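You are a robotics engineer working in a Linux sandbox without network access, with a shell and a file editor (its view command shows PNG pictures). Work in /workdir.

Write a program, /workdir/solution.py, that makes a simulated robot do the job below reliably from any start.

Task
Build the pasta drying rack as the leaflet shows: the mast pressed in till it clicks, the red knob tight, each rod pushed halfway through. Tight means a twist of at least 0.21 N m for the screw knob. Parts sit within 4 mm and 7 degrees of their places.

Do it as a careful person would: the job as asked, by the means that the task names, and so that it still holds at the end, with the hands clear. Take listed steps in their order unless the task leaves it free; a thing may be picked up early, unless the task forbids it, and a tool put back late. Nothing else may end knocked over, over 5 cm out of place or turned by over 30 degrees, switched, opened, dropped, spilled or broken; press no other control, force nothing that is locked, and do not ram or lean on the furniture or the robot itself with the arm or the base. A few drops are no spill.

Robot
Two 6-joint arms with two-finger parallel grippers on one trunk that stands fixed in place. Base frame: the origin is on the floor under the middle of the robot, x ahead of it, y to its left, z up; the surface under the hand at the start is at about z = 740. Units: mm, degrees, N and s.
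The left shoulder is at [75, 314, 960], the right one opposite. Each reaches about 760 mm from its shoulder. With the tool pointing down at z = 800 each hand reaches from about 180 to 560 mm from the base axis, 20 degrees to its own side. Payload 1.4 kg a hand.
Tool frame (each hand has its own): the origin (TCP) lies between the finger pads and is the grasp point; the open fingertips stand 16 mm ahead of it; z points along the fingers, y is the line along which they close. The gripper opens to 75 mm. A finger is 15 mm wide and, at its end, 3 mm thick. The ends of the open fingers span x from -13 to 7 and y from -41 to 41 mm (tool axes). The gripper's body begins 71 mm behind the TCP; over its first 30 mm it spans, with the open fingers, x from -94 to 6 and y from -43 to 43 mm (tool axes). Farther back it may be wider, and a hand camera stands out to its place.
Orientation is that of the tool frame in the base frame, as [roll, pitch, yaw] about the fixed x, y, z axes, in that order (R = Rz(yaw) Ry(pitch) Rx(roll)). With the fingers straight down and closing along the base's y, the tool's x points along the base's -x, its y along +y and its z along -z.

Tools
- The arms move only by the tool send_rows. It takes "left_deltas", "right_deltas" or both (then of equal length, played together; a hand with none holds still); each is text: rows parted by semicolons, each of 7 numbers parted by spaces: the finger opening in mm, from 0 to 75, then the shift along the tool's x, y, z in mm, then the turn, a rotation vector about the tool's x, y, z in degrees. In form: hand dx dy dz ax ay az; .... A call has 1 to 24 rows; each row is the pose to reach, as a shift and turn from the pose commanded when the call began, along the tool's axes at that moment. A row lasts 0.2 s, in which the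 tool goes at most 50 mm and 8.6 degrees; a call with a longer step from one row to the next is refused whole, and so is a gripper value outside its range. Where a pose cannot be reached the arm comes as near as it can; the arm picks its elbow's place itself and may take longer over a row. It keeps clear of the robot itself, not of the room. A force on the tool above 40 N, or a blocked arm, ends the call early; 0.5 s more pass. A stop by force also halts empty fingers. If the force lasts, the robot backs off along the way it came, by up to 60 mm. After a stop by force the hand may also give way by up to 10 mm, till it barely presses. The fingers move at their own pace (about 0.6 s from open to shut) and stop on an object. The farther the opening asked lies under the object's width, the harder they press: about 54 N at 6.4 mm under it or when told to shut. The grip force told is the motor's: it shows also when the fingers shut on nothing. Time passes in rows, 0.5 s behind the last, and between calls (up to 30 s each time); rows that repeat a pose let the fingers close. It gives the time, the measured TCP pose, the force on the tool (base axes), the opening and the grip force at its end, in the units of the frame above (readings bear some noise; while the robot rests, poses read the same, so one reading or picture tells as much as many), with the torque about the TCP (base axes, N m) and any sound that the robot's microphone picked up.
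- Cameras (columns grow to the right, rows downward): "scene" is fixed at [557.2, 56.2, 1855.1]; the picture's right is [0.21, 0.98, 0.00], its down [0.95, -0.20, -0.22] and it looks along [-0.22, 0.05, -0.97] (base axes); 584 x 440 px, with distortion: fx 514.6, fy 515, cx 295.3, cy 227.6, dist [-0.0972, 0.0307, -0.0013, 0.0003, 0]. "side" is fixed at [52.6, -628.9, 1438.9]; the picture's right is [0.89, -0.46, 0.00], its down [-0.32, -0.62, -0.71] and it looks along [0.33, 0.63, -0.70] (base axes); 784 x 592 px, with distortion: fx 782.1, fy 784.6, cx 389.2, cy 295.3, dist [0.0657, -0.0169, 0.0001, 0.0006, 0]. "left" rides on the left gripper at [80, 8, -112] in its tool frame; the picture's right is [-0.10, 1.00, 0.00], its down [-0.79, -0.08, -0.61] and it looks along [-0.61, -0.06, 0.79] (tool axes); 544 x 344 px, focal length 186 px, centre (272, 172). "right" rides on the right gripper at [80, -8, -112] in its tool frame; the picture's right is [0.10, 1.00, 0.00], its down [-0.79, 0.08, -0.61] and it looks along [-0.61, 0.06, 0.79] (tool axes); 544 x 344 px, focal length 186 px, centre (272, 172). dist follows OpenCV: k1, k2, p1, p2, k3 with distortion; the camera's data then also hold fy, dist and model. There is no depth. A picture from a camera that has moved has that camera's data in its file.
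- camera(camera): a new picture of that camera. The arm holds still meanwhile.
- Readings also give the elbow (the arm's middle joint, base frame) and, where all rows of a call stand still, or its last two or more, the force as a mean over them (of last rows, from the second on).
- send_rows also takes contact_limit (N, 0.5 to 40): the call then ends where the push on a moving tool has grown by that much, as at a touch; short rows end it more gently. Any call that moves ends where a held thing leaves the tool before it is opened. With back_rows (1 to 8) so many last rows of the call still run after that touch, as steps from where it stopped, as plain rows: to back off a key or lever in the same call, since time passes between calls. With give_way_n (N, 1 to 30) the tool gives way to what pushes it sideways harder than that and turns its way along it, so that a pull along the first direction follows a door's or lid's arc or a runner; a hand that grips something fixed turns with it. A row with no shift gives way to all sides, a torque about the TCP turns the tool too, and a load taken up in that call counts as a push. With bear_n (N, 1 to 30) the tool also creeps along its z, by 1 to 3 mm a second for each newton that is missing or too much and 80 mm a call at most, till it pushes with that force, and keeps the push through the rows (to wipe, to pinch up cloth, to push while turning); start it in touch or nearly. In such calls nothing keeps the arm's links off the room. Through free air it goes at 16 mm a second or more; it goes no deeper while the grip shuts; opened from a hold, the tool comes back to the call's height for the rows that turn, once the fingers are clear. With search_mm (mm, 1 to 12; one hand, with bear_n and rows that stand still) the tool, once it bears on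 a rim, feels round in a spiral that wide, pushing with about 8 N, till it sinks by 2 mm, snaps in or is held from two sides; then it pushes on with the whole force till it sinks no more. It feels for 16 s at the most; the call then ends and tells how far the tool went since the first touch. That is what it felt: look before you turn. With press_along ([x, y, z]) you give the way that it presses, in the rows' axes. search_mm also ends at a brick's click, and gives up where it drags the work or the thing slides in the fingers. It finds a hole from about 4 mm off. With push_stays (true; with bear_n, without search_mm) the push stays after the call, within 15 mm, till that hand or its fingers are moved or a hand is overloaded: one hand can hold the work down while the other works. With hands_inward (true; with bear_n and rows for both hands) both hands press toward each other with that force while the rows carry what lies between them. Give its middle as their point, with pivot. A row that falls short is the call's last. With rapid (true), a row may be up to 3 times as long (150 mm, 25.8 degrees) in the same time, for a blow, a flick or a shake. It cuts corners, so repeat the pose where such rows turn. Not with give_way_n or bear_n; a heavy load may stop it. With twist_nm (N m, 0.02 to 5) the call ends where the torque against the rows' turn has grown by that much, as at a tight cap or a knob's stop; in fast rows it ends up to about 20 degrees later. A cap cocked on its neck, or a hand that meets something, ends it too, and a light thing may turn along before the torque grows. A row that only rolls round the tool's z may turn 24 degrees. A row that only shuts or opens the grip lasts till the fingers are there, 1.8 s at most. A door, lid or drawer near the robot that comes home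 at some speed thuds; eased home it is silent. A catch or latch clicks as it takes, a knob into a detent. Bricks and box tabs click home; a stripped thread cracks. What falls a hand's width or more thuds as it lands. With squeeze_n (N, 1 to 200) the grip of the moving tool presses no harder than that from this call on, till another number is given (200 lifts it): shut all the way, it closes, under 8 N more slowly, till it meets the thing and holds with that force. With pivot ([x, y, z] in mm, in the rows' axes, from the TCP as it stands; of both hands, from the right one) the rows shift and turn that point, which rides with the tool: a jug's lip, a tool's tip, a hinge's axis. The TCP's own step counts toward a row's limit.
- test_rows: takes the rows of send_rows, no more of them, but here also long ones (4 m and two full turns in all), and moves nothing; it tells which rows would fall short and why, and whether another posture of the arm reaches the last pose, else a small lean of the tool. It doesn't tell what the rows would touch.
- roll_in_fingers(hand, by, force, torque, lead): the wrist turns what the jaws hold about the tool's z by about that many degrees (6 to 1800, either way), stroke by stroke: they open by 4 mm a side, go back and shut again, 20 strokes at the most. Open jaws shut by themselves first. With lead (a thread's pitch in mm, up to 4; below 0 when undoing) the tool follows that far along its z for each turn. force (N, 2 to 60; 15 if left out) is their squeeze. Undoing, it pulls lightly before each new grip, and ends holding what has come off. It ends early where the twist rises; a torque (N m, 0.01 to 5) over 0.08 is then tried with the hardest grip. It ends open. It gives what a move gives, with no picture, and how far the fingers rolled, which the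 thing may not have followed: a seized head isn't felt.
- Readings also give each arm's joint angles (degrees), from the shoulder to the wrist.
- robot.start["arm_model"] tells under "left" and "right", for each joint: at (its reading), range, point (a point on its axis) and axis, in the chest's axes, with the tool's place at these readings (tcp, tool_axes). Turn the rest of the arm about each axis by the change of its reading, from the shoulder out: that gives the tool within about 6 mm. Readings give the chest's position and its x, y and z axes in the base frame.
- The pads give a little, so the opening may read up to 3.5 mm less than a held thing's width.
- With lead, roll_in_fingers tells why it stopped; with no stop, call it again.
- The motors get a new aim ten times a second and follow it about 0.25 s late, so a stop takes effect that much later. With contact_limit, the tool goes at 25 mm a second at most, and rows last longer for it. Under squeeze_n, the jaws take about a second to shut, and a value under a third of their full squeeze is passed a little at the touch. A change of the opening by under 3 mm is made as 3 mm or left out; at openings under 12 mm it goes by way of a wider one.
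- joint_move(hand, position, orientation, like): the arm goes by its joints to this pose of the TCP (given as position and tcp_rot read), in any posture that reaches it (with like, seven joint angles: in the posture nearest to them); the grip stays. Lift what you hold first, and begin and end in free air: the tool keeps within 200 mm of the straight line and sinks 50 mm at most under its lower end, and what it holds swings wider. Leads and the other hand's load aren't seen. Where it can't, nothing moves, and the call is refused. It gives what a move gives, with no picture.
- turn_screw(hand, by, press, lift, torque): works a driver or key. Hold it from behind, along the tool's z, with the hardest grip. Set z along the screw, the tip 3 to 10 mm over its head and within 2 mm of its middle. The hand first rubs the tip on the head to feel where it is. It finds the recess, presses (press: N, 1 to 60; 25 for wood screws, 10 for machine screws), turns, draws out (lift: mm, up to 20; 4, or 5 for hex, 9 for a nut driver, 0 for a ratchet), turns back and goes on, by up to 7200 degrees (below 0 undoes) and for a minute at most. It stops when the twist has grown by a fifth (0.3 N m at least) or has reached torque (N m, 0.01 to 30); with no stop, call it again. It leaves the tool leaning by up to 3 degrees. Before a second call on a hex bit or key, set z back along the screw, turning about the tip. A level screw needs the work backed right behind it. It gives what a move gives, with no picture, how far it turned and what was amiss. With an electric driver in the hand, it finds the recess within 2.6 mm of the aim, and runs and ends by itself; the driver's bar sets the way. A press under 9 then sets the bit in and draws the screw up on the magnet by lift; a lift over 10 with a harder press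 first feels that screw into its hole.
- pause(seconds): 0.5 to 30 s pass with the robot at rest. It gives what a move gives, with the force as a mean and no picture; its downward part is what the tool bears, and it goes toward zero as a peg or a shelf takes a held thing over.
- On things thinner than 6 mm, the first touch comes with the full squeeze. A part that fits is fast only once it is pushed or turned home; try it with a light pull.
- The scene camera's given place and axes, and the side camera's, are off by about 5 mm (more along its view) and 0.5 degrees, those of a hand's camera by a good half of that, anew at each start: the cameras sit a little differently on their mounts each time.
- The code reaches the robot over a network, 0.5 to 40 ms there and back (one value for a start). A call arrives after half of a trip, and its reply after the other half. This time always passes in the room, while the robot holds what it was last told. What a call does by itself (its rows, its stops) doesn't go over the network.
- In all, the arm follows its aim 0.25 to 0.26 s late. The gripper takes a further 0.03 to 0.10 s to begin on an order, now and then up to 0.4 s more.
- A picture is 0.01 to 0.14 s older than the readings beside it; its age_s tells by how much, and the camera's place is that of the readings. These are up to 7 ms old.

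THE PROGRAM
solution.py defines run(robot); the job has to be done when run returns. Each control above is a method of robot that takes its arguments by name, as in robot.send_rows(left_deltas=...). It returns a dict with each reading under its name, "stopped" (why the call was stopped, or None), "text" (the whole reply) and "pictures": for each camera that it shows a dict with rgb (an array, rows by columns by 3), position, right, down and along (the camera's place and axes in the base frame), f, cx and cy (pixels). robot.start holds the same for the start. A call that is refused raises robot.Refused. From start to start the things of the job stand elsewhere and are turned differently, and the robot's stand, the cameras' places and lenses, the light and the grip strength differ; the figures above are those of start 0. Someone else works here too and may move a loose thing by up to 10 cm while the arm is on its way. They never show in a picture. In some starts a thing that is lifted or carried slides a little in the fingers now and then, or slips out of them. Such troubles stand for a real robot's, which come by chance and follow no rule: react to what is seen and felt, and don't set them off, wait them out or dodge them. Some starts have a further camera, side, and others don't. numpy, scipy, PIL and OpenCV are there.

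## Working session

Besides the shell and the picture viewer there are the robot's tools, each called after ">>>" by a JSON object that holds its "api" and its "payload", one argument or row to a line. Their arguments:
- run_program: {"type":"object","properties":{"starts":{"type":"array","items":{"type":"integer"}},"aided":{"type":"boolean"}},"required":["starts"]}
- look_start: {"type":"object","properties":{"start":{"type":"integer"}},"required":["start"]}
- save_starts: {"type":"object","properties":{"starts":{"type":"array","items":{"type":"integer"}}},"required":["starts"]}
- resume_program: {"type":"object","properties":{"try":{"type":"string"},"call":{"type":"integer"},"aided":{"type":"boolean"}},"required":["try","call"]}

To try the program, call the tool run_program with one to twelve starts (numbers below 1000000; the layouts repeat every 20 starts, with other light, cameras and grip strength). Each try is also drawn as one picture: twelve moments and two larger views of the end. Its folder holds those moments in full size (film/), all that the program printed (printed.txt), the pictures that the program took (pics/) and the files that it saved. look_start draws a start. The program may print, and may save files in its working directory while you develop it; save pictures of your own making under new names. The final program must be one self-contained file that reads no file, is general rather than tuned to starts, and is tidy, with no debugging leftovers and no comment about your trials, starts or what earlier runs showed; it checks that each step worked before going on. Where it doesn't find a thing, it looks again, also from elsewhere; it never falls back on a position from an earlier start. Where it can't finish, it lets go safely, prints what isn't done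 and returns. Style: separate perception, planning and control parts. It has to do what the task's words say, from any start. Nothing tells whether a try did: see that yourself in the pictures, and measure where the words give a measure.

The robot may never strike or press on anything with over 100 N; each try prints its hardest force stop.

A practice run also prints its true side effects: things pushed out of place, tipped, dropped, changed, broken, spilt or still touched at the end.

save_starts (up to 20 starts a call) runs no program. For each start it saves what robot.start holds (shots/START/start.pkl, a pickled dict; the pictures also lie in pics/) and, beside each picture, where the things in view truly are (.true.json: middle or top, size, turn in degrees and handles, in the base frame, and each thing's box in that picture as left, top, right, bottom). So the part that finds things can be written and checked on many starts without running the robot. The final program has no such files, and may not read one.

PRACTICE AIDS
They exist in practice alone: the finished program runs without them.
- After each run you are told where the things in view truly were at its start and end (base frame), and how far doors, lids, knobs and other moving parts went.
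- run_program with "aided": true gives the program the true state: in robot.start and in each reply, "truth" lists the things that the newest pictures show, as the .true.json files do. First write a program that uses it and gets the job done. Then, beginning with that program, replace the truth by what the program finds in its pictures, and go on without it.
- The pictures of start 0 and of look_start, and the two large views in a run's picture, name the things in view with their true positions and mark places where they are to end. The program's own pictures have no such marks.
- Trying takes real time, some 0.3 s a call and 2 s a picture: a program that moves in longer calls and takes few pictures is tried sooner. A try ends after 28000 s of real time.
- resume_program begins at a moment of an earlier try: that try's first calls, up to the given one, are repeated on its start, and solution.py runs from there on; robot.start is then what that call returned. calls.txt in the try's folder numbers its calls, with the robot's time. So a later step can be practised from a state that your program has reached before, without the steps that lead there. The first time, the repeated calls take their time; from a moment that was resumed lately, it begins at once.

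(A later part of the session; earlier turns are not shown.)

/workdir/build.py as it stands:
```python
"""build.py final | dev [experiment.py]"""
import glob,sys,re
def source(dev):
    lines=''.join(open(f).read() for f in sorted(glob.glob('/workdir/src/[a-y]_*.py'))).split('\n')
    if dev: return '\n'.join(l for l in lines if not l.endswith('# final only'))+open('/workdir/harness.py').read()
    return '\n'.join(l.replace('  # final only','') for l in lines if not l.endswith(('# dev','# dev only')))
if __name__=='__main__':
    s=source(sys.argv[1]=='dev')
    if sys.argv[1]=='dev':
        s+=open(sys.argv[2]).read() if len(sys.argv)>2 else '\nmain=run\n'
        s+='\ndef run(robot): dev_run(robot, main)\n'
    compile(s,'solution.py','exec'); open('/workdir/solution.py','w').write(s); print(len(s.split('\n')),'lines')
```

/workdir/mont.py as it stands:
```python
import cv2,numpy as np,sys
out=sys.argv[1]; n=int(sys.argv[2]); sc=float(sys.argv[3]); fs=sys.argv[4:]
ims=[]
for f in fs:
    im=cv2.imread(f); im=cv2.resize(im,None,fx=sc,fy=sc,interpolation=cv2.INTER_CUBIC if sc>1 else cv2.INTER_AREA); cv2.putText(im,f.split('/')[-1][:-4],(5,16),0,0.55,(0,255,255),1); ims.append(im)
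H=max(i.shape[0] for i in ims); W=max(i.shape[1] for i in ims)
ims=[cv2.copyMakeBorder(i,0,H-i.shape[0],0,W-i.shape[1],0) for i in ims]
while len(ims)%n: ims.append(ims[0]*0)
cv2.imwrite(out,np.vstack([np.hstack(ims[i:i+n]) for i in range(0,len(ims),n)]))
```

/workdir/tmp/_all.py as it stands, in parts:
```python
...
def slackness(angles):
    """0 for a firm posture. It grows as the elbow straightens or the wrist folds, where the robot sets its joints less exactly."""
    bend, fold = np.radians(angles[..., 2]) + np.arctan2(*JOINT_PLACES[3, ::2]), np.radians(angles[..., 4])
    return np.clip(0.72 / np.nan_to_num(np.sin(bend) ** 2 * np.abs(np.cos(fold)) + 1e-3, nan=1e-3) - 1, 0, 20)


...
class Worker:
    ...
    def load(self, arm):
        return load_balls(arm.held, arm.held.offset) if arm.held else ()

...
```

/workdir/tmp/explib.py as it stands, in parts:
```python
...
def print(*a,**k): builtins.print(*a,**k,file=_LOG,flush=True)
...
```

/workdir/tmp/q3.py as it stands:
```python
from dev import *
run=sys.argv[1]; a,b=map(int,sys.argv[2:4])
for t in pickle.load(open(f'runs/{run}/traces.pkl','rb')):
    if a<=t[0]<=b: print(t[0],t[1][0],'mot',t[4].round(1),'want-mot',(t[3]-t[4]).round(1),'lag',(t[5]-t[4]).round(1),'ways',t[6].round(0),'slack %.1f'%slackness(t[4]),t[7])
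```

View /workdir/tmp/m.png

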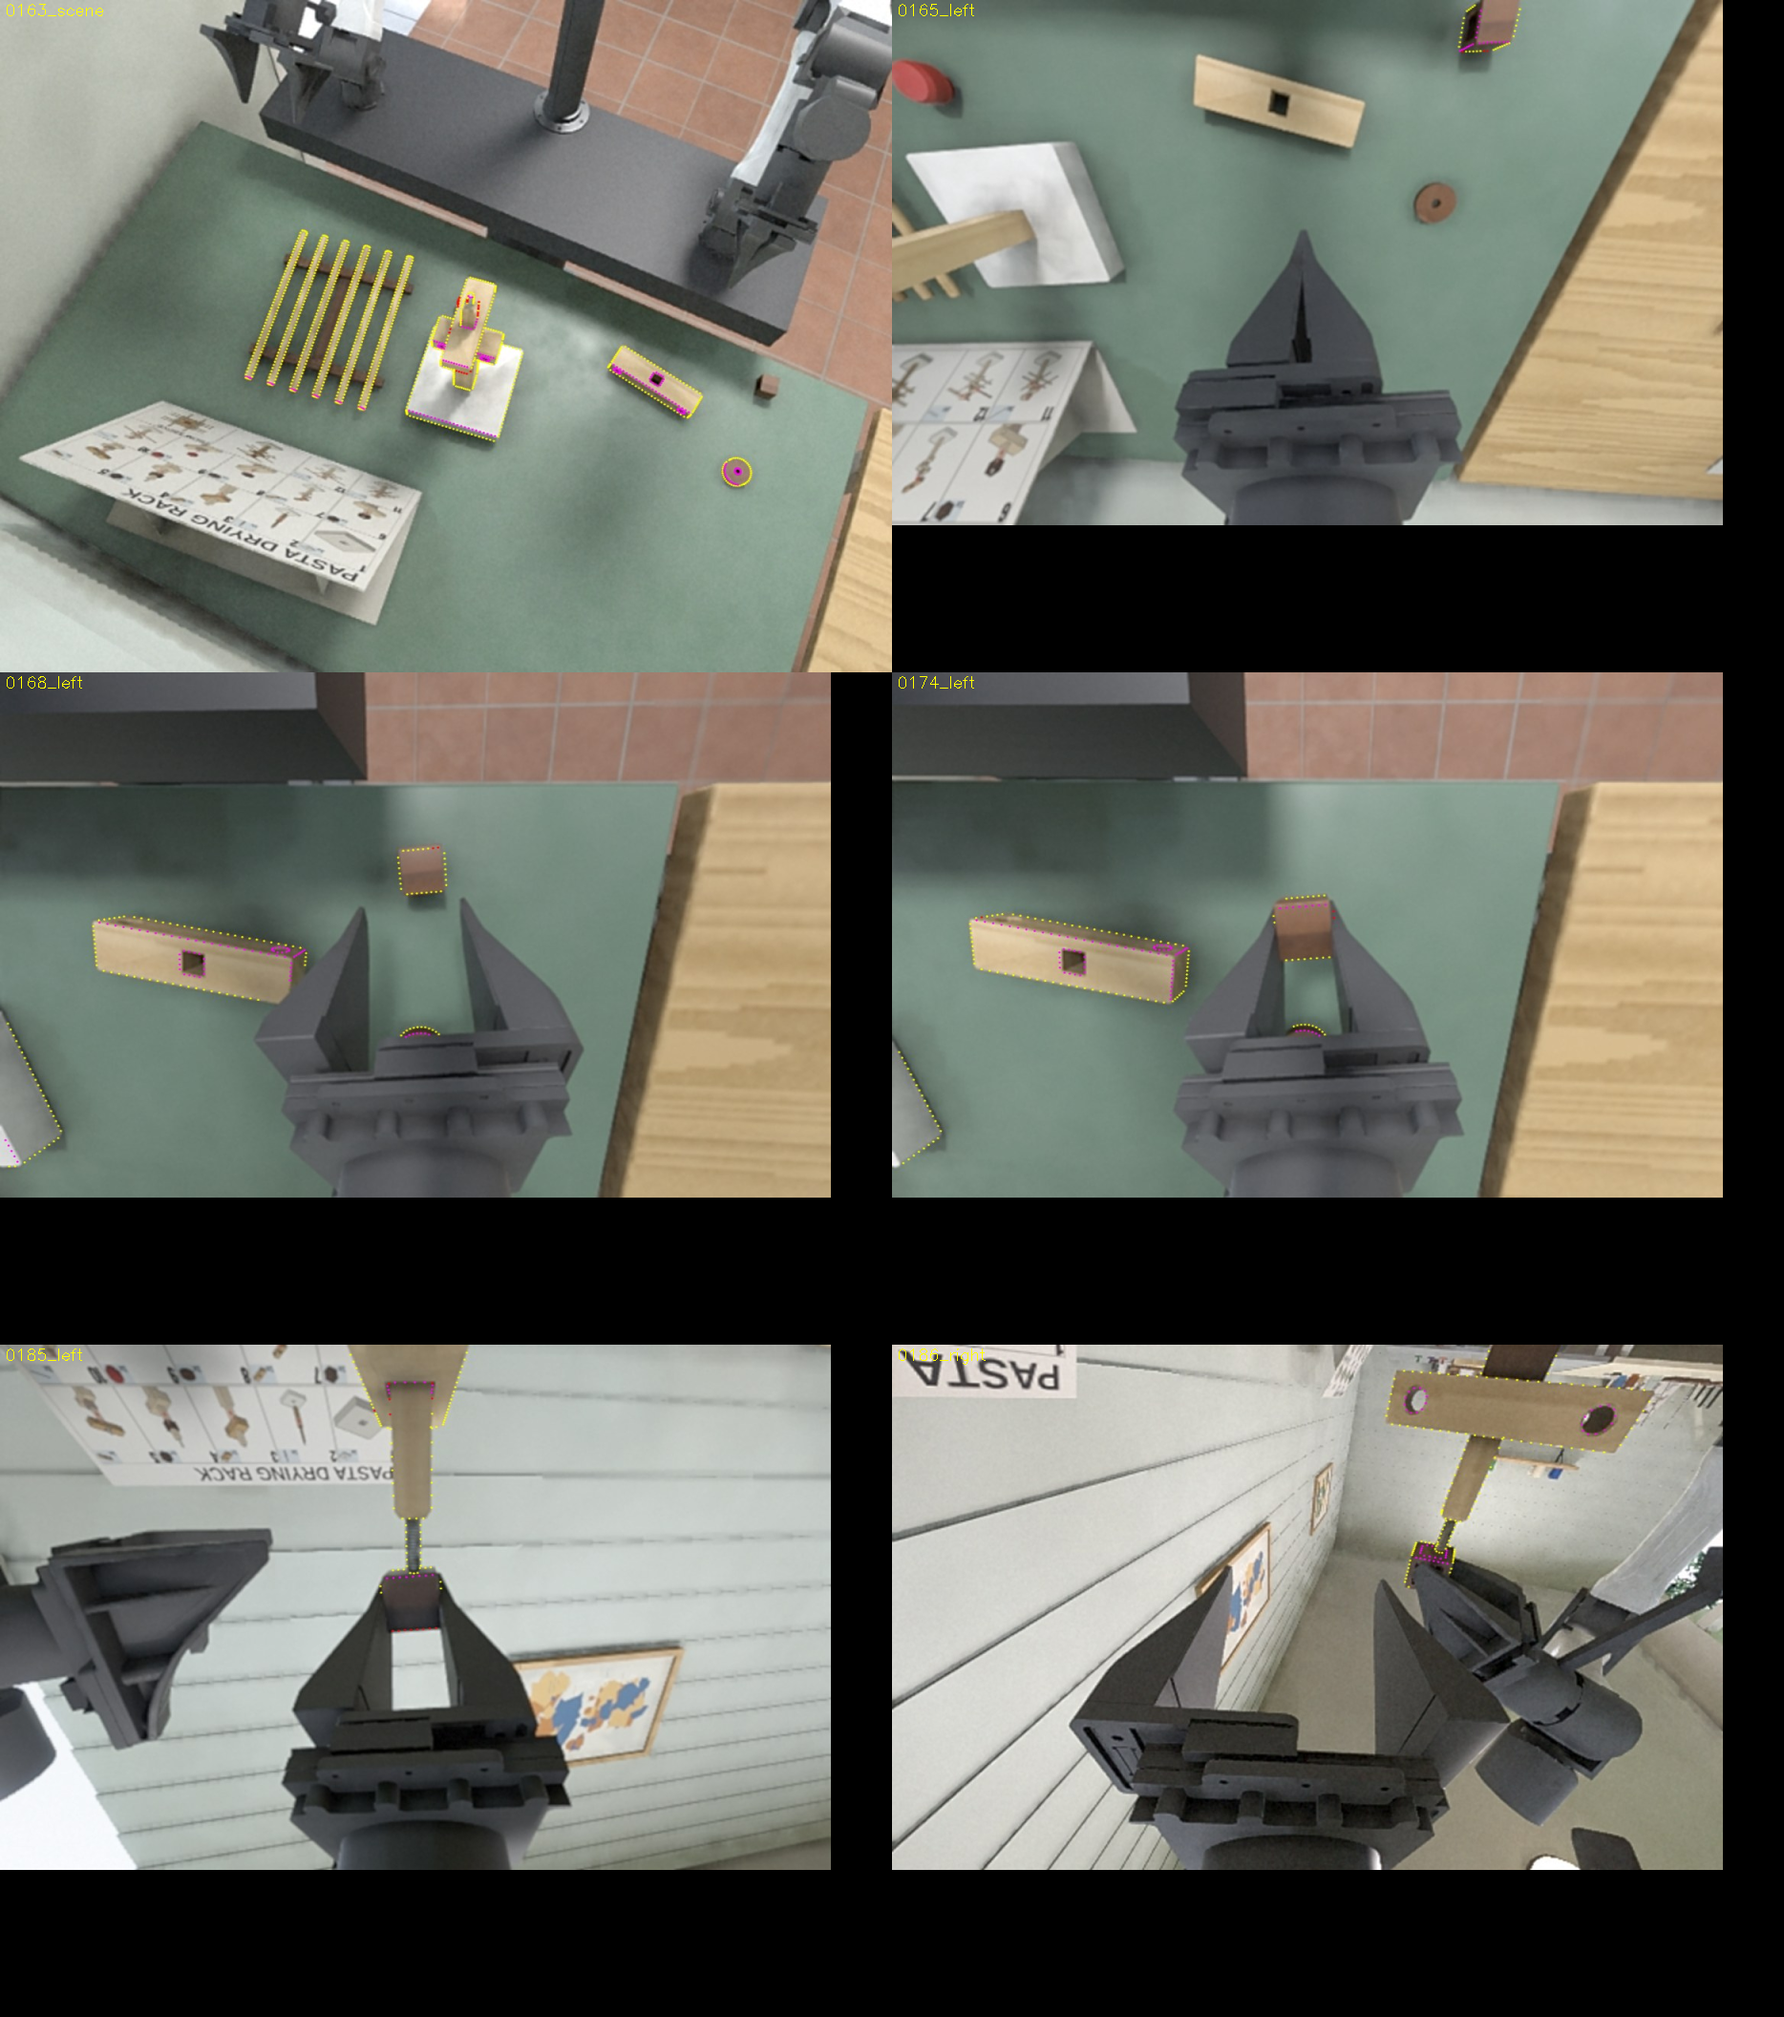

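```bash
cd /workdir && grep -v "STATE\|trials" runs/027_start73/log.txt | cut -c1-170 | awk '$1>=985 && $1<=1050' | grep -v " pic .*sup [01]\.[09][0-9]/[0-9]* $" | tail -42; for s in 66 69 70 71 72 73 75 76 77; do echo "$s: $(grep -E ' rods ' runs/027_start$s/log.txt | head -2 | cut -c13- | tr '\n' ' ') pecks $(grep -c 'stuck at' runs/027_start$s/log.txt)"; done; grep -h "grip width" runs/02[57]_*/log.txt | awk '{print $6, $5}' | sort | awk '{k=int($1); if(!(k in lo)||$2<lo[k])lo[k]=$2; if($2>hi[k])hi[k]=$2; n[k]++} END{for(k in n) print k, n[k], lo[k], hi[k]}'
```

```text
 993 1363.0   push 2.2 N left 14.15 [13.34 14.78 -0.00 -1.36 1.38 0.20] [-0.76 -0.27 -3.39 -1.49 -2.46 0.76]
 998 1365.5   pic 0996_right sup 0.92/506 space:0.78/27 short:0.59/39 rod:0.70/37
 998 1365.5   pic 0997_left sup 0.96/604 colla:0.62/21
 998 1365.5   pic 0998_scene sup 0.93/463 space:0.39/18 mediu:0.72/43
 998 1365.5 in hand [-0.45 0.15 -0.74 -0.01 0.85 -0.12] [0.70 37.00 1.00 93.00 0.97 31.00]
 999 1369.0   push 0.0 N left 19.74 [20.10 13.76 -0.00 -1.13 2.77 0.37] [-0.63 1.44 -2.95 -1.79 -0.21 1.37]
1000 1370.8   push 0.8 N left 19.19 [18.35 14.16 -0.00 -1.34 2.56 0.23] [-0.65 -0.32 -2.99 -2.66 -2.10 0.34]
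1001 1372.5   push 2.2 N left 18.54 [18.29 15.38 -0.00 -1.44 2.44 0.41] [-0.51 0.96 -3.26 -4.23 -2.71 1.16]
1006 1375.0   pic 1004_right sup 0.91/500 space:0.79/28 short:0.58/36 rod:0.61/36
1006 1375.0   pic 1006_scene sup 0.93/475 space:0.56/18 mediu:0.70/43
1006 1375.0 in hand [-0.98 -0.06 -1.82 0.00 1.72 -0.04] [0.61 36.00 1.00 93.00 0.94 34.00]
1007 1378.6   push 0.0 N left 23.50 [18.20 17.30 -0.00 -1.73 2.66 0.92] [-0.23 1.58 -2.64 -2.66 -1.07 1.61]
1008 1380.3   push 0.8 N left 17.40 [17.32 16.40 -0.00 -1.49 2.20 0.64] [-0.30 1.35 -3.00 -2.48 -1.62 1.40]
1009 1382.0   push 1.5 N left 17.78 [17.36 14.86 -0.00 -1.36 2.19 0.61] [-0.41 -0.36 -3.07 -3.29 -1.98 0.64]
1010 1383.8   push 2.2 N left 17.16 [16.55 15.63 -0.00 -1.36 2.04 0.72] [-0.46 0.28 -3.20 -4.07 -2.31 1.37]
1015 1386.2   pic 1013_right sup 0.91/508 short:0.61/38 rod:0.64/39
1015 1386.2   pic 1015_scene sup 0.94/477 space:0.56/18 mediu:0.72/43
1015 1386.2 in hand [-1.39 0.02 -2.41 -0.06 2.20 0.05] [0.64 39.00 1.00 93.00 0.94 35.00]
1016 1389.7   push 0.0 N left 25.14 [20.17 17.47 -0.00 -1.86 3.61 1.06] [-0.55 1.51 -1.93 -4.24 -1.44 1.45]
1017 1391.4   push 1.5 N left 20.33 [18.53 17.54 -0.00 -1.90 2.95 1.06] [-0.45 1.16 -2.22 -4.95 -1.91 1.52]
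1018 1393.1   push 2.2 N left 20.00 [17.44 17.21 -0.00 -1.88 2.72 0.95] [-0.35 -0.51 -2.44 -5.57 -2.29 1.61]
1023 1395.8   pic 1021_right sup 0.88/512 colla:0.71/7 short:0.49/37 rod:0.54/39
1023 1395.8   pic 1023_scene sup 0.94/501 space:0.44/18 mediu:0.72/43
1023 1395.8 in hand [-0.20 0.03 -0.44 -0.10 0.34 0.14] [0.54 39.00 1.00 93.00 1.00 35.00]
1026 1405.2 SETBACK at 'push rod 2 through the medium block': the rod sticks in its hole  ['attempt', 'thread_rod', 'mount', 'centre']
1028 1406.7 approach rod right -1.77 stop 0.00 [269.21 -80.94 988.57] [0.48 0.48 -0.74]
1029 1408.1 doubts [0.53 0.93 4.37]
1032 1408.1   pic 1030_right sup 0.90/358 short:0.73/22 rod:0.67/46
1032 1408.1   pic 1032_scene sup 0.94/485 space:0.59/17 mediu:0.70/43
1032 1408.1 in hand [-4.35 -0.27 -7.19 -0.01 5.68 -0.24] [0.87 31.00 1.00 68.00 1.00 14.00]
1032 1408.1   align True 30.10 [19.82 1.84 -0.00 -0.85 5.90 -1.20] [0.35 0.35]
1041 1418.5   pic 1039_right sup 0.86/424 short:0.77/26 rod:0.69/64 rod:0.58/43
1041 1418.5   pic 1041_scene sup 0.94/483 space:0.47/17 mediu:0.67/43
1041 1418.5 in hand [-0.35 0.10 0.65 -0.00 0.10 0.18] [0.84 31.00 1.00 69.00 0.94 17.00]
1041 1418.5   align True 4.70 [0.76 1.52 -0.00 -0.95 -0.65 -1.08] [0.32 0.42]
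1047 1422.4   pic 1045_right sup 0.84/429 short:0.54/26 rod:0.72/67 rod:0.60/45 rod:0.77/31
1047 1422.4   pic 1047_scene sup 0.94/484 space:0.59/17 mediu:0.70/43
1047 1422.4 in hand [0.03 0.01 0.02 -0.01 0.03 0.04] [0.77 31.00 1.00 69.00 1.00 20.00]
1047 1422.4   align True 4.49 [0.42 -0.63 -0.00 -0.04 -0.58 -0.42] [0.30 0.38]
1048 1425.8   push 0.0 N left 145.52 [-0.39 -0.24 -0.00 0.15 -0.18 -0.13] [2.04 1.14 -1.59 -1.23 1.47 2.92]
1049 1427.5   push 0.0 N left 139.72 [1.20 1.09 -0.00 0.10 0.21 0.13] [1.83 1.33 -0.56 -1.62 1.09 2.72]
1050 1429.8   push 0.0 N left 121.01 [2.37 1.60 -0.00 0.16 0.42 -0.23] [0.96 1.72 -0.28 -1.32 0.16 2.09]
66: rods [-0.03 -0.58 0.36 0.79 0.19 0.05] DONE see that the rods are halfway through  pecks 0
69: rods [-1.08 -1.63 -0.22 1.36 -1.91 -1.49] DONE see that the rods are halfway through  pecks 0
70: rods [1.24 0.77 0.43 1.51 -0.45 1.41] DONE see that the rods are halfway through  pecks 0
71: rods [1.20 0.85 1.03 0.39 0.06 -0.60] DONE see that the rods are halfway through  pecks 1
72: rods [1.64 -1.62 1.02 0.42 0.58 0.41] DONE see that the rods are halfway through  pecks 0
73: rods [-1.04 -0.49 1.96 2.89 -2.38 -0.96] SETBACK at 'see that the rods are halfway through': the hand has no room at the rod  ['attempt', 'check_rods', 'recentre']  pecks 7
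75: rods [-0.21 0.00 -0.24 1.18 -1.93 -1.30] DONE see that the rods are halfway through  pecks 0
76: rods [1.56 1.93 0.25 -0.19 -0.36 0.38] DONE see that the rods are halfway through  pecks 5
77: rods [0.71 -0.03 1.51 -0.12 -0.15 0.18] DONE see that the rods are halfway through  pecks 5
10 83 8.20 8.80
28 75 25.10 27.80
31 17 30.40 31.10
36 57 35.00 35.90
40 14 37.60 38.80
```

```bash
cd /workdir && grep -v "STATE\|trials" runs/027_start73/log.txt | cut -c1-150 | awk '$1>=905 && $1<=993' | grep -v " pic .*sup [01]\.[09][0-9]/[0-9]* $" | grep -v "pic " | tail -48;  grep -h "grip width.* 28" runs/02[57]_*/log.txt | awk '{print $5}' | sort -n | uniq -c | tr '\n' ' '; for s in 76 77; do grep "stuck at\|approach" runs/027_start$s/log.txt | grep -B1 "stuck at" | cut -c1-130; done; python3 mont.py tmp/m.png 2 0.8 runs/027_start73/fit/0996_right.jpg runs/027_start73/fit/0997_left.jpg runs/027_start73/fit/0998_scene.jpg runs/027_start73/fit/1021_right.jpg
```

```text
 910 1282.0 in hand [0.01 -0.17 -1.00 0.19 0.56 -0.06] [0.83 36.00 0.94 68.00 1.00 15.00]
 910 1282.0   align True 5.51 [-0.35 -0.73 -0.00 0.98 -0.16 -3.44] [0.34 0.42]
 914 1287.7   push 0.0 N left 148.54 [10.51 6.97 -0.00 -0.26 1.14 0.67] [-0.10 1.96 -2.29 0.86 -1.45 1.67]
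 915 1289.2   push 0.0 N left 146.81 [12.36 5.98 -0.00 -0.11 1.57 0.63] [0.79 1.89 -2.29 -1.23 -0.02 2.16]
 916 1290.8   push 1.5 N left 145.79 [11.26 5.97 -0.00 -0.07 1.60 0.74] [1.30 1.97 -2.14 -2.87 -2.50 2.12]
 916 1290.8   stuck at -2.21 [9.74 6.48 -0.00 -0.07 1.60 0.74]
 921 1293.2 in hand [0.12 0.01 -0.52 0.01 0.08 -0.05] [0.81 36.00 0.99 67.00 0.92 13.00]
 921 1293.2   align True 5.71 [-0.05 3.25 -0.00 0.12 0.15 -0.43] [0.32 0.42]
 929 1298.8 in hand [0.16 -0.16 -0.93 0.10 0.23 -0.16] [0.89 37.00 1.00 68.00 0.94 17.00]
 929 1298.8   align True 7.09 [-1.13 0.38 -0.00 0.69 0.34 -2.62] [0.31 0.38]
 938 1306.4 in hand [-0.09 -0.04 0.19 0.22 -0.10 -0.09] [0.84 37.00 1.00 67.00 0.94 18.00]
 938 1306.4   align True 5.78 [-0.06 0.90 -0.00 -0.18 -0.92 -3.17] [0.32 0.37]
 944 1314.0   push 0.0 N left 147.28 [8.81 7.72 -0.00 -0.19 0.78 0.89] [0.44 1.93 -2.31 1.00 -1.11 1.75]
 945 1315.5   push 0.0 N left 147.11 [13.08 7.62 -0.00 -0.27 1.93 0.68] [0.94 1.94 -2.22 -1.75 -0.44 2.21]
 946 1317.1   push 1.5 N left 147.03 [13.34 7.76 -0.00 -0.35 1.92 0.61] [0.65 1.95 -2.38 -2.87 -2.86 1.36]
 946 1317.1   stuck at -0.97 [14.86 7.26 -0.00 -0.35 1.92 0.61]
 951 1319.5 in hand [0.19 0.08 -0.39 -0.00 -0.06 -0.07] [0.73 37.00 1.00 70.00 0.90 10.00]
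 951 1319.5   align True 7.49 [0.95 2.09 -0.00 -0.08 -0.09 -0.17] [0.32 0.42]
 960 1325.9 in hand [0.01 0.04 0.00 0.11 0.10 -0.00] [0.84 37.00 1.00 67.00 1.00 12.00]
 960 1325.9   align True 5.88 [-1.01 0.25 -0.00 0.63 -0.09 -2.90] [0.33 0.42]
 968 1331.1 in hand [-0.16 -0.06 0.37 0.23 0.02 -0.02] [0.89 38.00 0.99 67.00 0.82 17.00]
 968 1331.1   align True 6.35 [-0.66 -2.84 -0.00 0.94 -0.24 -5.52] [0.33 0.38]
 976 1336.5 in hand [-0.11 0.01 0.48 0.16 -0.16 -0.08] [0.78 37.00 1.00 66.00 0.90 10.00]
 976 1336.5   align True 3.23 [0.89 2.97 -0.00 -0.38 -0.66 -7.10] [0.37 0.42]
 980 1338.7 in hand [0.00 -0.00 0.10 0.09 -0.02 -0.13] [0.83 36.00 1.00 66.00 0.85 13.00]
 980 1338.7   align True 3.12 [-0.49 0.84 -0.00 0.54 -1.04 -7.18] [0.36 0.41]
 981 1342.9   push 0.0 N left 146.68 [12.00 10.27 -0.00 -0.98 1.26 1.01] [-0.16 1.67 -2.15 0.80 -1.26 1.91]
 982 1344.4   push 0.0 N left 144.57 [12.74 7.26 -0.00 -0.39 1.54 0.75] [0.81 1.82 -2.28 -1.23 0.19 2.31]
 983 1346.0   push 1.5 N left 138.23 [9.02 9.60 -0.00 -0.74 0.66 0.98] [0.52 1.65 -2.40 -2.04 -2.01 1.93]
 984 1347.9   push 0.0 N left 122.48 [12.72 10.32 -0.00 -0.88 1.54 0.62] [0.33 1.75 -2.38 -1.25 -0.02 2.07]
 985 1349.6   push 0.0 N left 107.12 [13.46 10.35 -0.00 -1.01 1.73 0.40] [0.25 1.54 -2.33 -1.26 -0.15 2.05]
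 986 1351.3   push 0.0 N left 91.85 [13.12 12.52 -0.00 -1.09 1.79 0.21] [-0.30 1.72 -2.52 -1.34 -0.68 1.45]
 987 1353.1   push 0.0 N left 78.87 [15.14 9.70 -0.00 -0.81 2.03 0.16] [0.15 1.69 -2.55 -1.35 -0.32 1.86]
 988 1354.8   push 0.8 N left 63.06 [13.09 14.02 -0.00 -1.19 1.55 0.15] [-0.24 1.62 -2.91 -1.70 -0.85 1.38]
 989 1356.5   push 0.8 N left 46.53 [13.56 13.43 -0.00 -1.13 1.40 0.33] [-0.07 1.31 -2.91 -1.39 -0.32 1.51]
 990 1358.2   push 0.8 N left 30.39 [14.27 14.03 -0.00 -1.23 1.52 0.12] [-0.18 1.23 -2.99 -1.33 -0.50 1.51]
 991 1360.0   push 0.8 N left 14.95 [14.39 14.97 -0.00 -1.31 1.45 -0.02] [-0.23 1.39 -3.28 -1.16 -0.50 1.55]
 992 1361.5   push 0.8 N left 15.37 [15.81 13.91 -0.00 -1.16 1.71 0.27] [-0.70 1.50 -3.28 0.21 -1.72 1.34]
 993 1363.0   push 2.2 N left 14.15 [13.34 14.78 -0.00 -1.36 1.38 0.20] [-0.76 -0.27 -3.39 -1.49 -2.46 0.76]
      1 25.10       2 27.10       3 27.20       8 27.30      33 27.40      10 27.50      15 27.60       2 27.70       1 27.80   52   91.5 approach mast left -18.37 stop 0.00 [467.04 -31.33 880.67] [0.82 -0.52 -0.25]
  74  118.5   stuck at -3.19 [1.72 -0.05 0.00 -0.10 -0.05 0.15]
--
 712 1106.0 approach rod right -0.54 stop 0.00 [347.33 -19.89 987.88] [0.39 0.53 -0.75]
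 728 1128.3   stuck at -3.44 [4.07 -1.21 -0.00 0.30 1.19 -0.22]
 746 1143.8   stuck at -2.38 [6.41 -2.33 -0.00 0.48 1.56 -0.14]
--
 850 1260.9 approach rod right -0.65 stop 0.00 [333.49 -20.62 1038.07] [0.58 0.43 -0.69]
 893 1304.4   stuck at -7.74 [4.46 -2.11 -0.00 -0.20 0.70 -0.76]
 911 1321.0   stuck at -6.69 [6.12 -2.46 -0.00 -0.21 0.85 -1.17]
 659 1087.5 approach rod right -3.74 stop 0.00 [315.39 82.94 986.34] [0.57 0.54 -0.62]
 677 1119.7   stuck at 0.02 [3.63 -2.66 -0.00 1.12 1.80 -0.10]
 689 1129.7   stuck at -0.01 [3.43 -2.53 -0.00 0.49 1.58 0.09]
 702 1141.5   stuck at -0.09 [2.16 -1.03 -0.00 0.51 1.40 0.20]
 718 1154.4   stuck at 1.01 [2.54 -3.61 -0.00 0.57 1.50 0.15]
 731 1168.7   stuck at 0.59 [2.99 -2.02 -0.00 0.47 1.53 -0.07]
```

View /workdir/tmp/m.png

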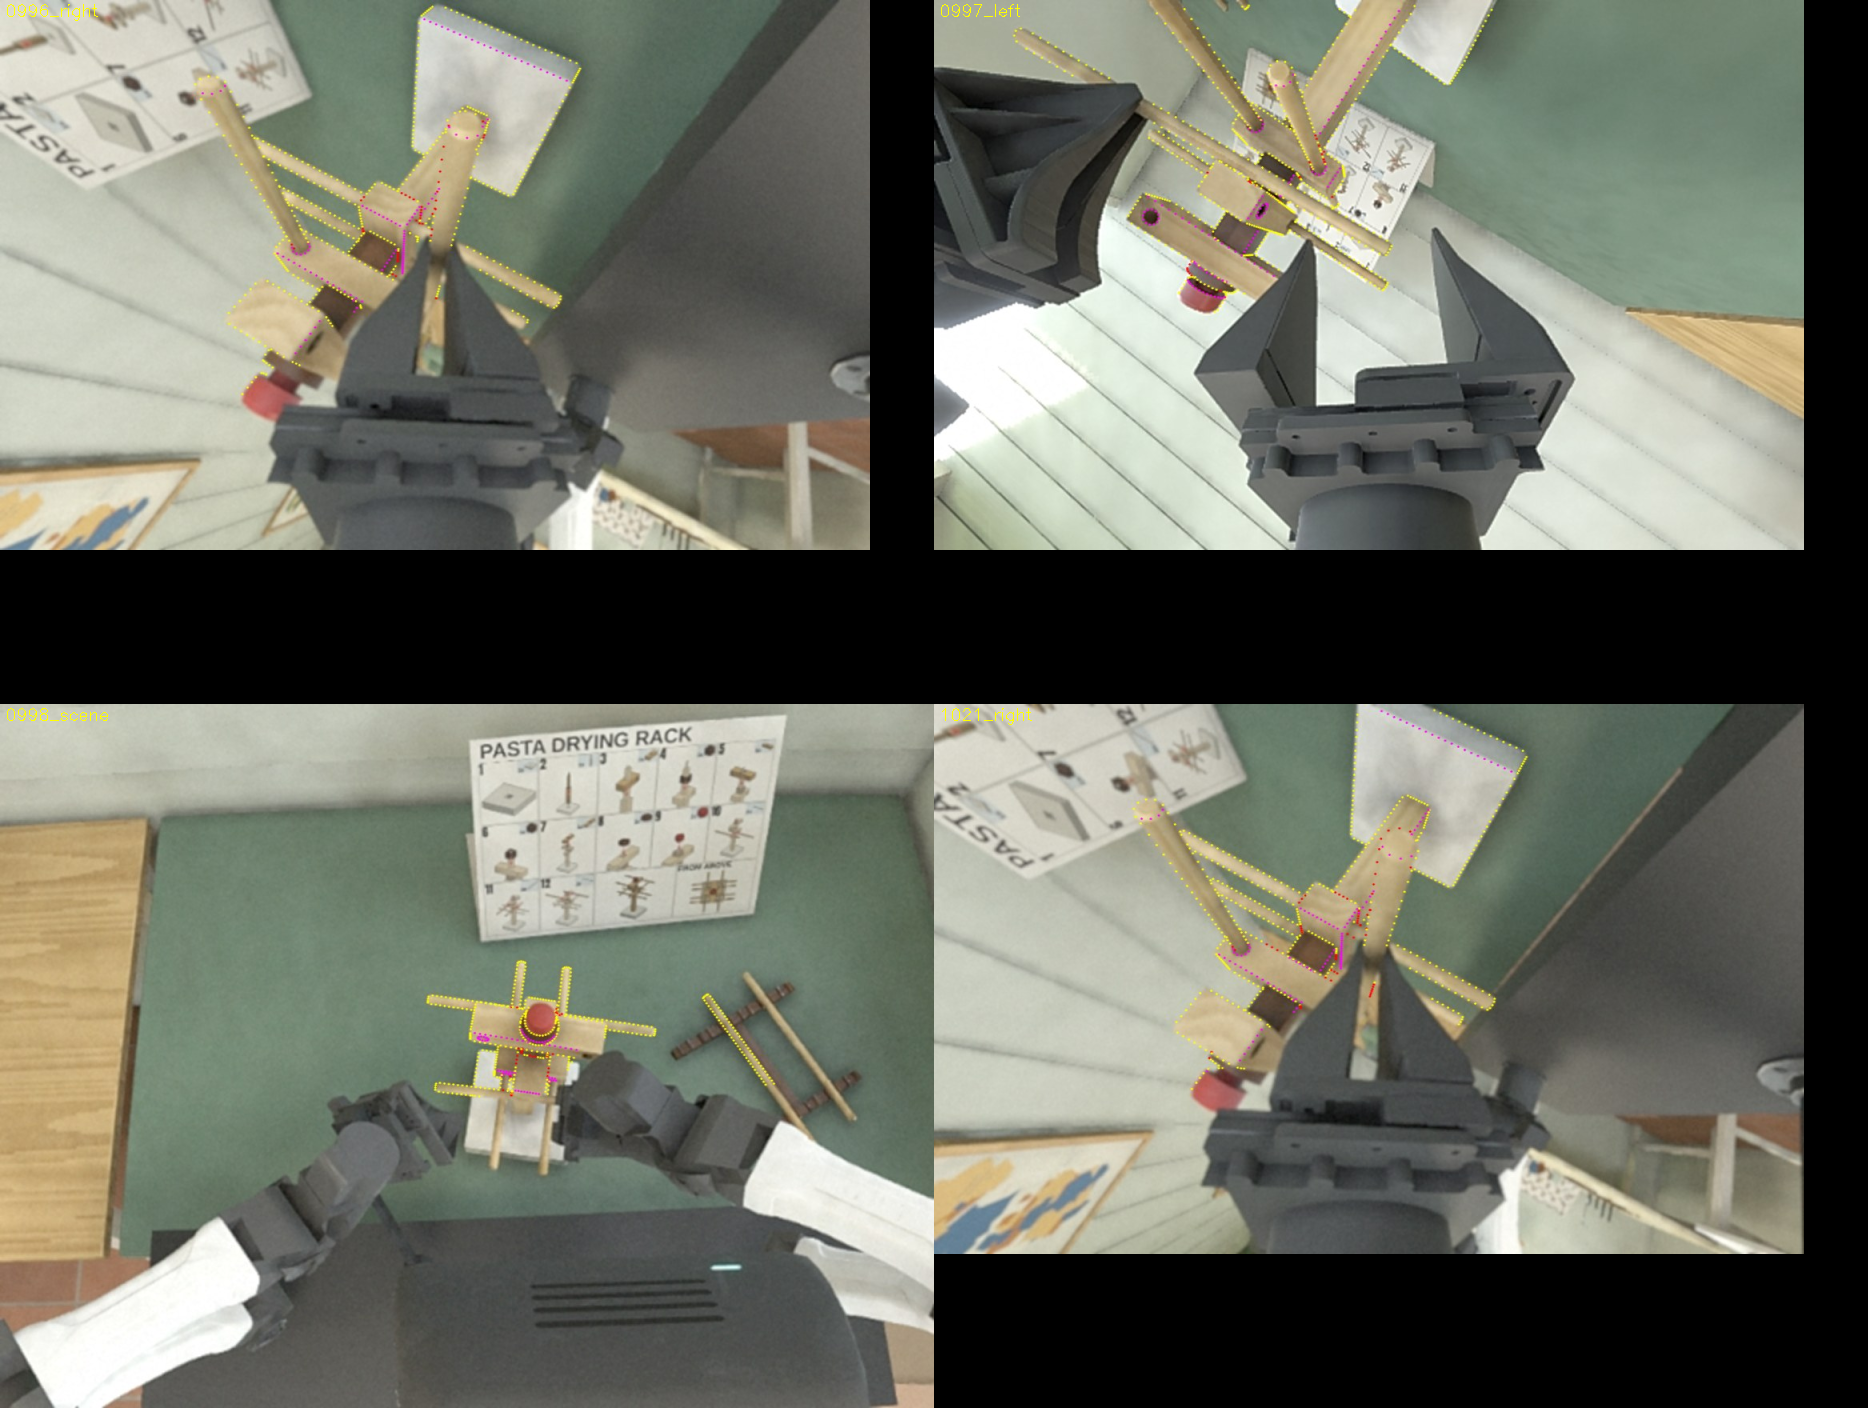

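```bash
cd /workdir && cat tmp/f23.py; cat > tmp/q5.py <<'E'
from dev import *
for run in ('027_start73','027_start77','027_start66','027_start72'):
    stops=[int(l.split()[0]) for l in open(f'runs/{run}/log.txt') if '!!' in l and 'stopped in' in l]
    tr=pickle.load(open(f'runs/{run}/traces.pkl','rb')); edges=[0]+stops+[9999]
    print(run,stops)
    for a,b in zip(edges,edges[1:]):
        for side in ('left','right'):
            T=[t for t in tr if a<t[0]<b and t[1]==side and t[7] and slackness(t[4])<1 and np.abs(t[4]-t[2]).max()<12]
            if len(T)>5:
                bias=[]
                for j in range(6):
                    p=[(t[5]-t[4]-t[9])[j] for t in T if (t[4]-t[2])[j]>0.2]; m=[(t[5]-t[4]-t[9])[j] for t in T if (t[4]-t[2])[j]<-0.2]
                    bias.append((np.median(p)+np.median(m))/2 if p and m else np.nan)
                print('  ',a,b,side,len(T),np.array(bias))
E
./py tmp/q5.py; grep -h "test\|recentr" runs/027_start{69,71,75,77}/log.txt | cut -c1-150; cat tmp/e31.py
```

```text
from dev import *
Dev.pics=False; Dev.level=0
for s in map(int,sys.argv[1:] or range(60)):
    st,j,tr=shot(s); w=j.fitter; b=w.bench
    p=w.rig.picture('scene',st['pictures']['scene']); b.map_table(p); b.search(p)
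    hid={t.kind:float(round(1-Edges(p,[t]).outline.sum()/max(1,Edges(p.bare(),[t]).outline.sum()),2)) for k,t in enumerate(tr) if not any(q.kind==t.kind and np.linalg.norm(q.middle-t.middle)<22 for q in b.parts) and p.project(t.middle[None])[1][0]}
    false=[(q.kind,q.middle) for q in b.parts if not any(q.kind==t.kind and np.linalg.norm(q.middle-t.middle)<25 for t in tr)]
    f=[t for t in tr if t.kind=='foot']; col=''
    if f:
        u=p.project(place(f[0].pose,[(x,y,30) for x in (-40,40) for y in (-40,40)]))[0][None]; col=np.array([np.median(lookup(m,u)) for m in (p.red,p.yellow,p.light,p.likeness(MARBLE))])
    print(s,'MISS',{k:v for k,v in hid.items() if v<.15},'FALSE',false,'leaf',b.leaflet and b.leaflet.pose[:2,3].round(),'foot',col,flush=True)
027_start73 [60]
   0 60 left 12 [-0.04 -0.12 -0.28 0.21 -0.18 -0.08]
   60 9999 left 32 [-0.00 -0.22 -0.08 0.01 -0.02 -0.08]
   60 9999 right 293 [0.64 1.68 -0.72 0.27 -0.36 1.64]
027_start77 []
   0 9999 left 102 [0.04 -0.09 -0.23 -0.04 -0.01 0.06]
   0 9999 right 82 [0.03 -0.19 -0.24 0.03 0.06 0.01]
027_start66 []
   0 9999 left 102 [0.12 -0.22 -0.22 0.04 0.15 0.10]
   0 9999 right 85 [-0.05 -0.03 -0.43 0.09 -0.11 -0.05]
027_start72 [95, 126, 173, 242]
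   0 95 left 20 [-0.01 -0.35 -0.03 -0.19 -0.04 -0.14]
   126 173 left 6 [nan -0.31 -0.44 0.12 0.17 0.04]
   173 242 left 8 [nan -0.19 -0.24 0.10 0.02 nan]
   173 242 right 18 [0.22 nan -3.27 -1.12 1.14 0.27]
   242 9999 left 76 [-0.02 -0.02 -0.20 -0.22 0.09 -0.23]
   242 9999 right 58 [0.00 -0.17 -0.11 -0.10 0.06 0.03]
 840 1290.0 TEST recentre 4
 904 1297.2 TEST recentre 5
 843 1295.8 TEST recentre 1
 843 1295.8 SETBACK test the hand has no room at the rod
 896 1378.4 TEST recentre 2
 896 1378.4 SETBACK test the hand has no room at the rod
def main(robot):
    j = Job(robot); j.do()
    k = int(os.getcwd().split('start')[-1])
    if k % 2 and getattr(j, 'done', 0) == 19:
        joint = j.rods[k // 2 % 6]; note('TEST recentre', k // 2 % 6)
        try: j.fitter.recentre(joint)
        except Setback as e: note('SETBACK test', e)
        j.fitter.stand_down()
```

```bash
cd /workdir && grep -v "STATE\|trials" runs/027_start77/log.txt | cut -c1-130 | awk '$1>=659 && $1<=748' | grep -v "pic " ; ls runs/027_start77/fit | awk -F_ '$1>=665 && $1<=745' | tr '\n' ' '
```

```text
 659 1087.5 in hand [0.07 -0.08 0.08 -0.02 0.19 -0.17] [0.95 44.00]
 659 1087.5 approach rod right -3.74 stop 0.00 [315.39 82.94 986.34] [0.57 0.54 -0.62]
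 663 1102.1 doubts [0.75 1.00 1.02]
 667 1107.6 in hand [-1.38 -0.78 0.24 0.21 -0.28 0.29] [0.98 45.00 0.95 61.00 0.99 72.00]
 667 1107.6   align True 30.84 [-3.92 -1.77 -0.00 0.53 1.51 0.43] [0.28 0.52]
 674 1113.6 in hand [-0.29 0.40 0.53 -0.10 0.07 -0.10] [1.00 45.00 0.95 58.00 1.00 70.00]
 674 1113.6   align True 4.17 [0.41 -0.16 -0.00 -0.55 -0.86 -1.52] [0.36 0.52]
 675 1116.8   push 0.0 N left 148.24 [2.82 -3.19 -0.00 0.62 0.97 -0.52] [0.01 -1.64 0.77 0.20 1.72 -0.98]
 676 1118.2   push 0.0 N left 147.87 [3.21 -2.72 -0.00 1.06 1.71 -0.12] [-0.54 -1.61 0.79 2.59 1.74 -0.98]
 677 1119.7   push 1.5 N left 148.02 [3.63 -2.66 -0.00 1.12 1.80 -0.10] [-0.83 -0.60 -0.98 4.10 2.70 -0.97]
 677 1119.7   stuck at 0.02 [3.63 -2.66 -0.00 1.12 1.80 -0.10]
 682 1122.3 in hand [-0.50 -0.04 -0.42 0.01 -0.11 0.01] [0.98 45.00 0.95 57.00 0.99 69.00]
 682 1122.3   align True 2.27 [2.20 -0.26 -0.00 0.10 -0.08 -0.09] [0.36 0.53]
 687 1124.9 in hand [0.50 0.05 1.05 -0.01 0.17 0.00] [0.98 45.00 0.93 57.00 1.00 69.00]
 687 1124.9   align True 2.98 [0.40 0.31 -0.00 0.64 -0.32 0.68] [0.34 0.49]
 688 1128.3   push 0.0 N left 148.67 [3.37 -2.81 -0.00 -0.01 0.99 -0.24] [-0.31 -1.90 0.92 0.13 -0.14 -0.55]
 689 1129.7   push 1.5 N left 147.99 [3.43 -2.53 -0.00 0.49 1.58 0.09] [-0.94 -1.60 0.66 4.01 2.44 -0.14]
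 689 1129.7   stuck at -0.01 [3.43 -2.53 -0.00 0.49 1.58 0.09]
 694 1132.1 in hand [-0.33 -0.00 -0.79 -0.00 -0.03 -0.02] [0.96 45.00 0.93 58.00 1.00 73.00]
 694 1132.1   align True 3.03 [0.34 -2.87 -0.00 0.08 -0.02 -0.25] [0.32 0.48]
 699 1135.2 in hand [-0.39 0.00 -0.65 0.01 -0.12 -0.03] [0.98 45.00 0.95 57.00 1.00 69.00]
 699 1135.2   align True 3.41 [0.07 0.25 -0.00 0.59 0.14 0.69] [0.34 0.48]
 700 1138.6   push 0.0 N left 148.50 [1.74 -3.12 -0.00 -0.07 0.93 -0.04] [-0.50 -1.56 0.47 0.04 -0.38 -0.64]
 701 1139.9   push 0.0 N left 147.83 [1.71 -2.87 -0.00 0.42 1.32 0.27] [-0.83 -1.62 0.64 2.33 1.15 -0.11]
 702 1141.5   push 1.5 N left 147.91 [2.01 -2.62 -0.00 0.51 1.40 0.20] [-1.11 -1.79 -0.76 3.63 2.12 -0.16]
 702 1141.5   stuck at -0.09 [2.16 -1.03 -0.00 0.51 1.40 0.20]
 707 1144.0 in hand [-0.71 -0.27 0.50 0.07 0.04 0.08] [1.00 46.00 0.86 58.00 0.99 70.00]
 707 1144.0   align True 5.20 [1.94 1.25 -0.00 -0.03 0.18 -0.16] [0.32 0.47]
 715 1149.4 in hand [-0.11 0.13 0.21 -0.02 -0.05 -0.03] [0.98 46.00 0.91 58.00 1.00 72.00]
 715 1149.4   align True 4.39 [1.14 0.11 -0.00 -0.43 -0.09 -0.32] [0.31 0.44]
 717 1153.1   push 0.0 N left 149.53 [2.69 -1.93 -0.00 -0.13 0.76 -0.26] [-0.44 -2.16 1.60 -0.99 -0.21 -0.70]
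 718 1154.4   push 1.5 N left 149.01 [2.69 -2.02 -0.00 0.57 1.50 0.15] [-0.83 -1.58 0.88 3.68 2.49 -0.18]
 718 1154.4   stuck at 1.01 [2.54 -3.61 -0.00 0.57 1.50 0.15]
 720 1156.9 doubts [0.72 0.94 0.99]
 724 1160.1 in hand [0.43 0.03 0.36 -0.01 0.08 -0.01] [1.00 45.00 0.96 46.00 1.00 9.00]
 724 1160.1   align True 2.12 [0.57 -1.60 -0.00 -0.12 -0.15 -0.13] [0.34 0.66]
 728 1162.7 in hand [0.58 0.02 0.46 -0.01 0.05 0.02] [0.96 45.00 0.93 46.00 1.00 9.00]
 728 1162.7   align True 3.58 [0.60 0.04 -0.00 0.90 0.07 0.77] [0.33 0.63]
 729 1165.8   push 0.0 N left 148.95 [3.01 -2.80 -0.00 -0.12 0.99 -0.37] [-0.46 -1.68 0.76 0.87 0.03 -0.59]
 730 1167.1   push 0.0 N left 148.64 [2.83 -2.70 -0.00 0.39 1.49 -0.04] [-0.57 -1.62 0.74 2.42 1.81 -0.49]
 731 1168.7   push 1.5 N left 148.59 [2.99 -2.02 -0.00 0.47 1.53 -0.07] [-0.82 -1.71 -0.66 3.72 2.81 -0.40]
 731 1168.7   stuck at 0.59 [2.99 -2.02 -0.00 0.47 1.53 -0.07]
 736 1171.1 in hand [-0.16 -0.00 -0.26 -0.00 -0.00 0.00] [1.00 45.00 0.91 46.00 0.89 9.00]
 736 1171.1   align True 1.68 [2.15 -2.85 -0.00 0.12 -0.29 0.00] [0.32 0.51]
 744 1176.9 in hand [-0.13 -0.02 -0.07 -0.01 -0.03 0.00] [0.98 45.00 0.96 45.00 0.89 9.00]
 744 1176.9   align True 4.48 [0.97 -1.10 -0.00 0.61 -0.23 2.68] [0.30 0.60]
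 747 1181.5   push 0.0 N left 147.70 [1.05 -1.96 -0.00 -0.91 0.97 -0.09] [-0.51 -1.37 0.34 1.99 -0.02 1.11]
 748 1183.1   push 0.0 N left 137.46 [0.89 -0.59 -0.00 -0.44 -0.59 -0.20] [-0.19 -1.35 0.42 0.90 1.05 0.71]
0665_right.jpg 0666_left.jpg 0667_scene.jpg 0672_right.jpg 0673_left.jpg 0674_scene.jpg 0680_right.jpg 0681_left.jpg 0682_scene.jpg 0685_right.jpg 0686_left.jpg 0687_scene.jpg 0692_right.jpg 0693_left.jpg 0694_scene.jpg 0697_right.jpg 0698_left.jpg 0699_scene.jpg 0705_right.jpg 0706_left.jpg 0707_scene.jpg 0713_right.jpg 0714_left.jpg 0715_scene.jpg 0722_right.jpg 0723_left.jpg 0724_scene.jpg 0726_right.jpg 0727_left.jpg 0728_scene.jpg 0734_right.jpg 0735_left.jpg 0736_scene.jpg 0742_right.jpg 0743_left.jpg 0744_scene.jpg 
```

```bash
cd /workdir && ./py tmp/q3.py 027_start77 664 700 | grep " r " | sed 's/mot \[[^]]*\] want/want/; s/0 / /g' | cut -c1-170; ./py tmp/q3.py 027_start77 675 675
```

```text
668 r want-mot [0.0 -1.0 0.8 -1.1 -0.3 -0.30] lag [-0.5 -2.2 1.4 -1.5 -1.0 -0.70] ways [-1.0 -1.0 1.0 -1.0 -1.0 -1.00] slack 0.5 True
669 r want-mot [0.0 -0.0 0.7 -0.0 0.3 -0.00] lag [-0.2 -0.2 -0.6 -0.0 1.1 -0.00] ways [0.0 0.0 -1.0 0.0 1.0 0.00] slack 0.5 True
67 r want-mot [0.1 -0.0 0.1 -0.2 -0.0 -0.00] lag [-0.4 -0.2 0.3 0.6 -0.9 0.50] ways [-1.0 0.0 0.0 1.0 -1.0 1.00] slack 0.5 True
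671 r want-mot [-0.0 -0.0 -0.0 -0.0 0.1 -0.00] lag [-0.2 -0.1 0.2 0.6 -0.8 -0.00] ways [0.0 0.0 0.0 1.0 -1.0 0.00] slack 0.5 True
675 r want-mot [0.0 0.1 -0.4 1.1 0.7 -0.40] lag [0.0 -1.6 0.8 0.2 1.7 -1.00] ways [1.0 -1.0 1.0 -1.0 1.0 -1.00] slack 0.2 False
676 r want-mot [-0.1 0.1 -0.4 1.9 0.8 -0.40] lag [-0.5 -1.6 0.8 2.6 1.7 -1.00] ways [-1.0 -1.0 1.0 1.0 1.0 -1.00] slack 0.2 False
677 r want-mot [-0.4 -0.0 -0.1 3.4 1.8 -0.40] lag [-0.8 -0.6 -1.0 4.1 2.7 -1.00] ways [-1.0 -0.0 -1.0 1.0 1.0 -1.00] slack 0.2 False
679 r want-mot [-0.0 0.2 -0.8 0.5 0.1 0.10] lag [0.1 1.7 -1.7 1.1 1.1 -0.50] ways [1.0 1.0 -1.0 1.0 1.0 -1.00] slack 0.3 False
683 r want-mot [0.1 0.0 0.0 -0.1 -0.1 -0.00] lag [0.3 -0.1 0.2 -1.0 0.9 -0.00] ways [1.0 0.0 0.0 -1.0 1.0 0.00] slack 0.4 True
684 r want-mot [0.0 0.1 -0.1 0.1 -0.1 -0.00] lag [0.3 -0.1 0.1 -0.1 -1.0 -0.00] ways [1.0 0.0 0.0 0.0 -1.0 0.00] slack 0.3 True
688 r want-mot [0.1 -0.3 -0.2 1.1 0.8 0.00] lag [-0.3 -1.9 0.9 0.1 -0.1 -0.60] ways [-1.0 -1.0 1.0 -1.0 -1.0 -1.00] slack 0.2 False
689 r want-mot [-0.5 0.0 -0.5 3.3 1.6 0.10] lag [-0.9 -1.6 0.7 4.0 2.4 -0.10] ways [-1.0 -1.0 1.0 1.0 1.0 -0.00] slack 0.2 False
691 r want-mot [-0.1 0.1 -0.5 0.2 0.1 -0.30] lag [0.1 1.5 -1.3 0.9 1.0 0.20] ways [1.0 1.0 -1.0 1.0 1.0 1.00] slack 0.3 False
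695 r want-mot [0.0 0.1 -0.0 -0.3 -0.0 -0.20] lag [-0.0 -0.0 0.1 -1.2 0.8 -0.80] ways [0.0 0.0 0.0 -1.0 1.0 -1.00] slack 0.3 True
696 r want-mot [0.1 -0.0 0.0 -0.0 0.1 0.10] lag [0.0 -0.1 0.1 -1.2 0.9 -0.00] ways [0.0 0.0 0.0 -1.0 1.0 0.00] slack 0.3 True
70 r want-mot [-0.1 0.0 -0.6 1.2 0.5 0.10] lag [-0.5 -1.6 0.5 0.0 -0.4 -0.60] ways [-1.0 -1.0 1.0 -1.0 -1.0 -1.00] slack 0.2 False
675 r mot [74.10 38.80 66.60 26.90 23.60 -41.10] want-mot [0.00 0.10 -0.40 1.10 0.70 -0.40] lag [0.00 -1.60 0.80 0.20 1.70 -1.00] ways [1.00 -1.00 1.00 -1.00 1.00 -1.00] slack 0.2 False
```

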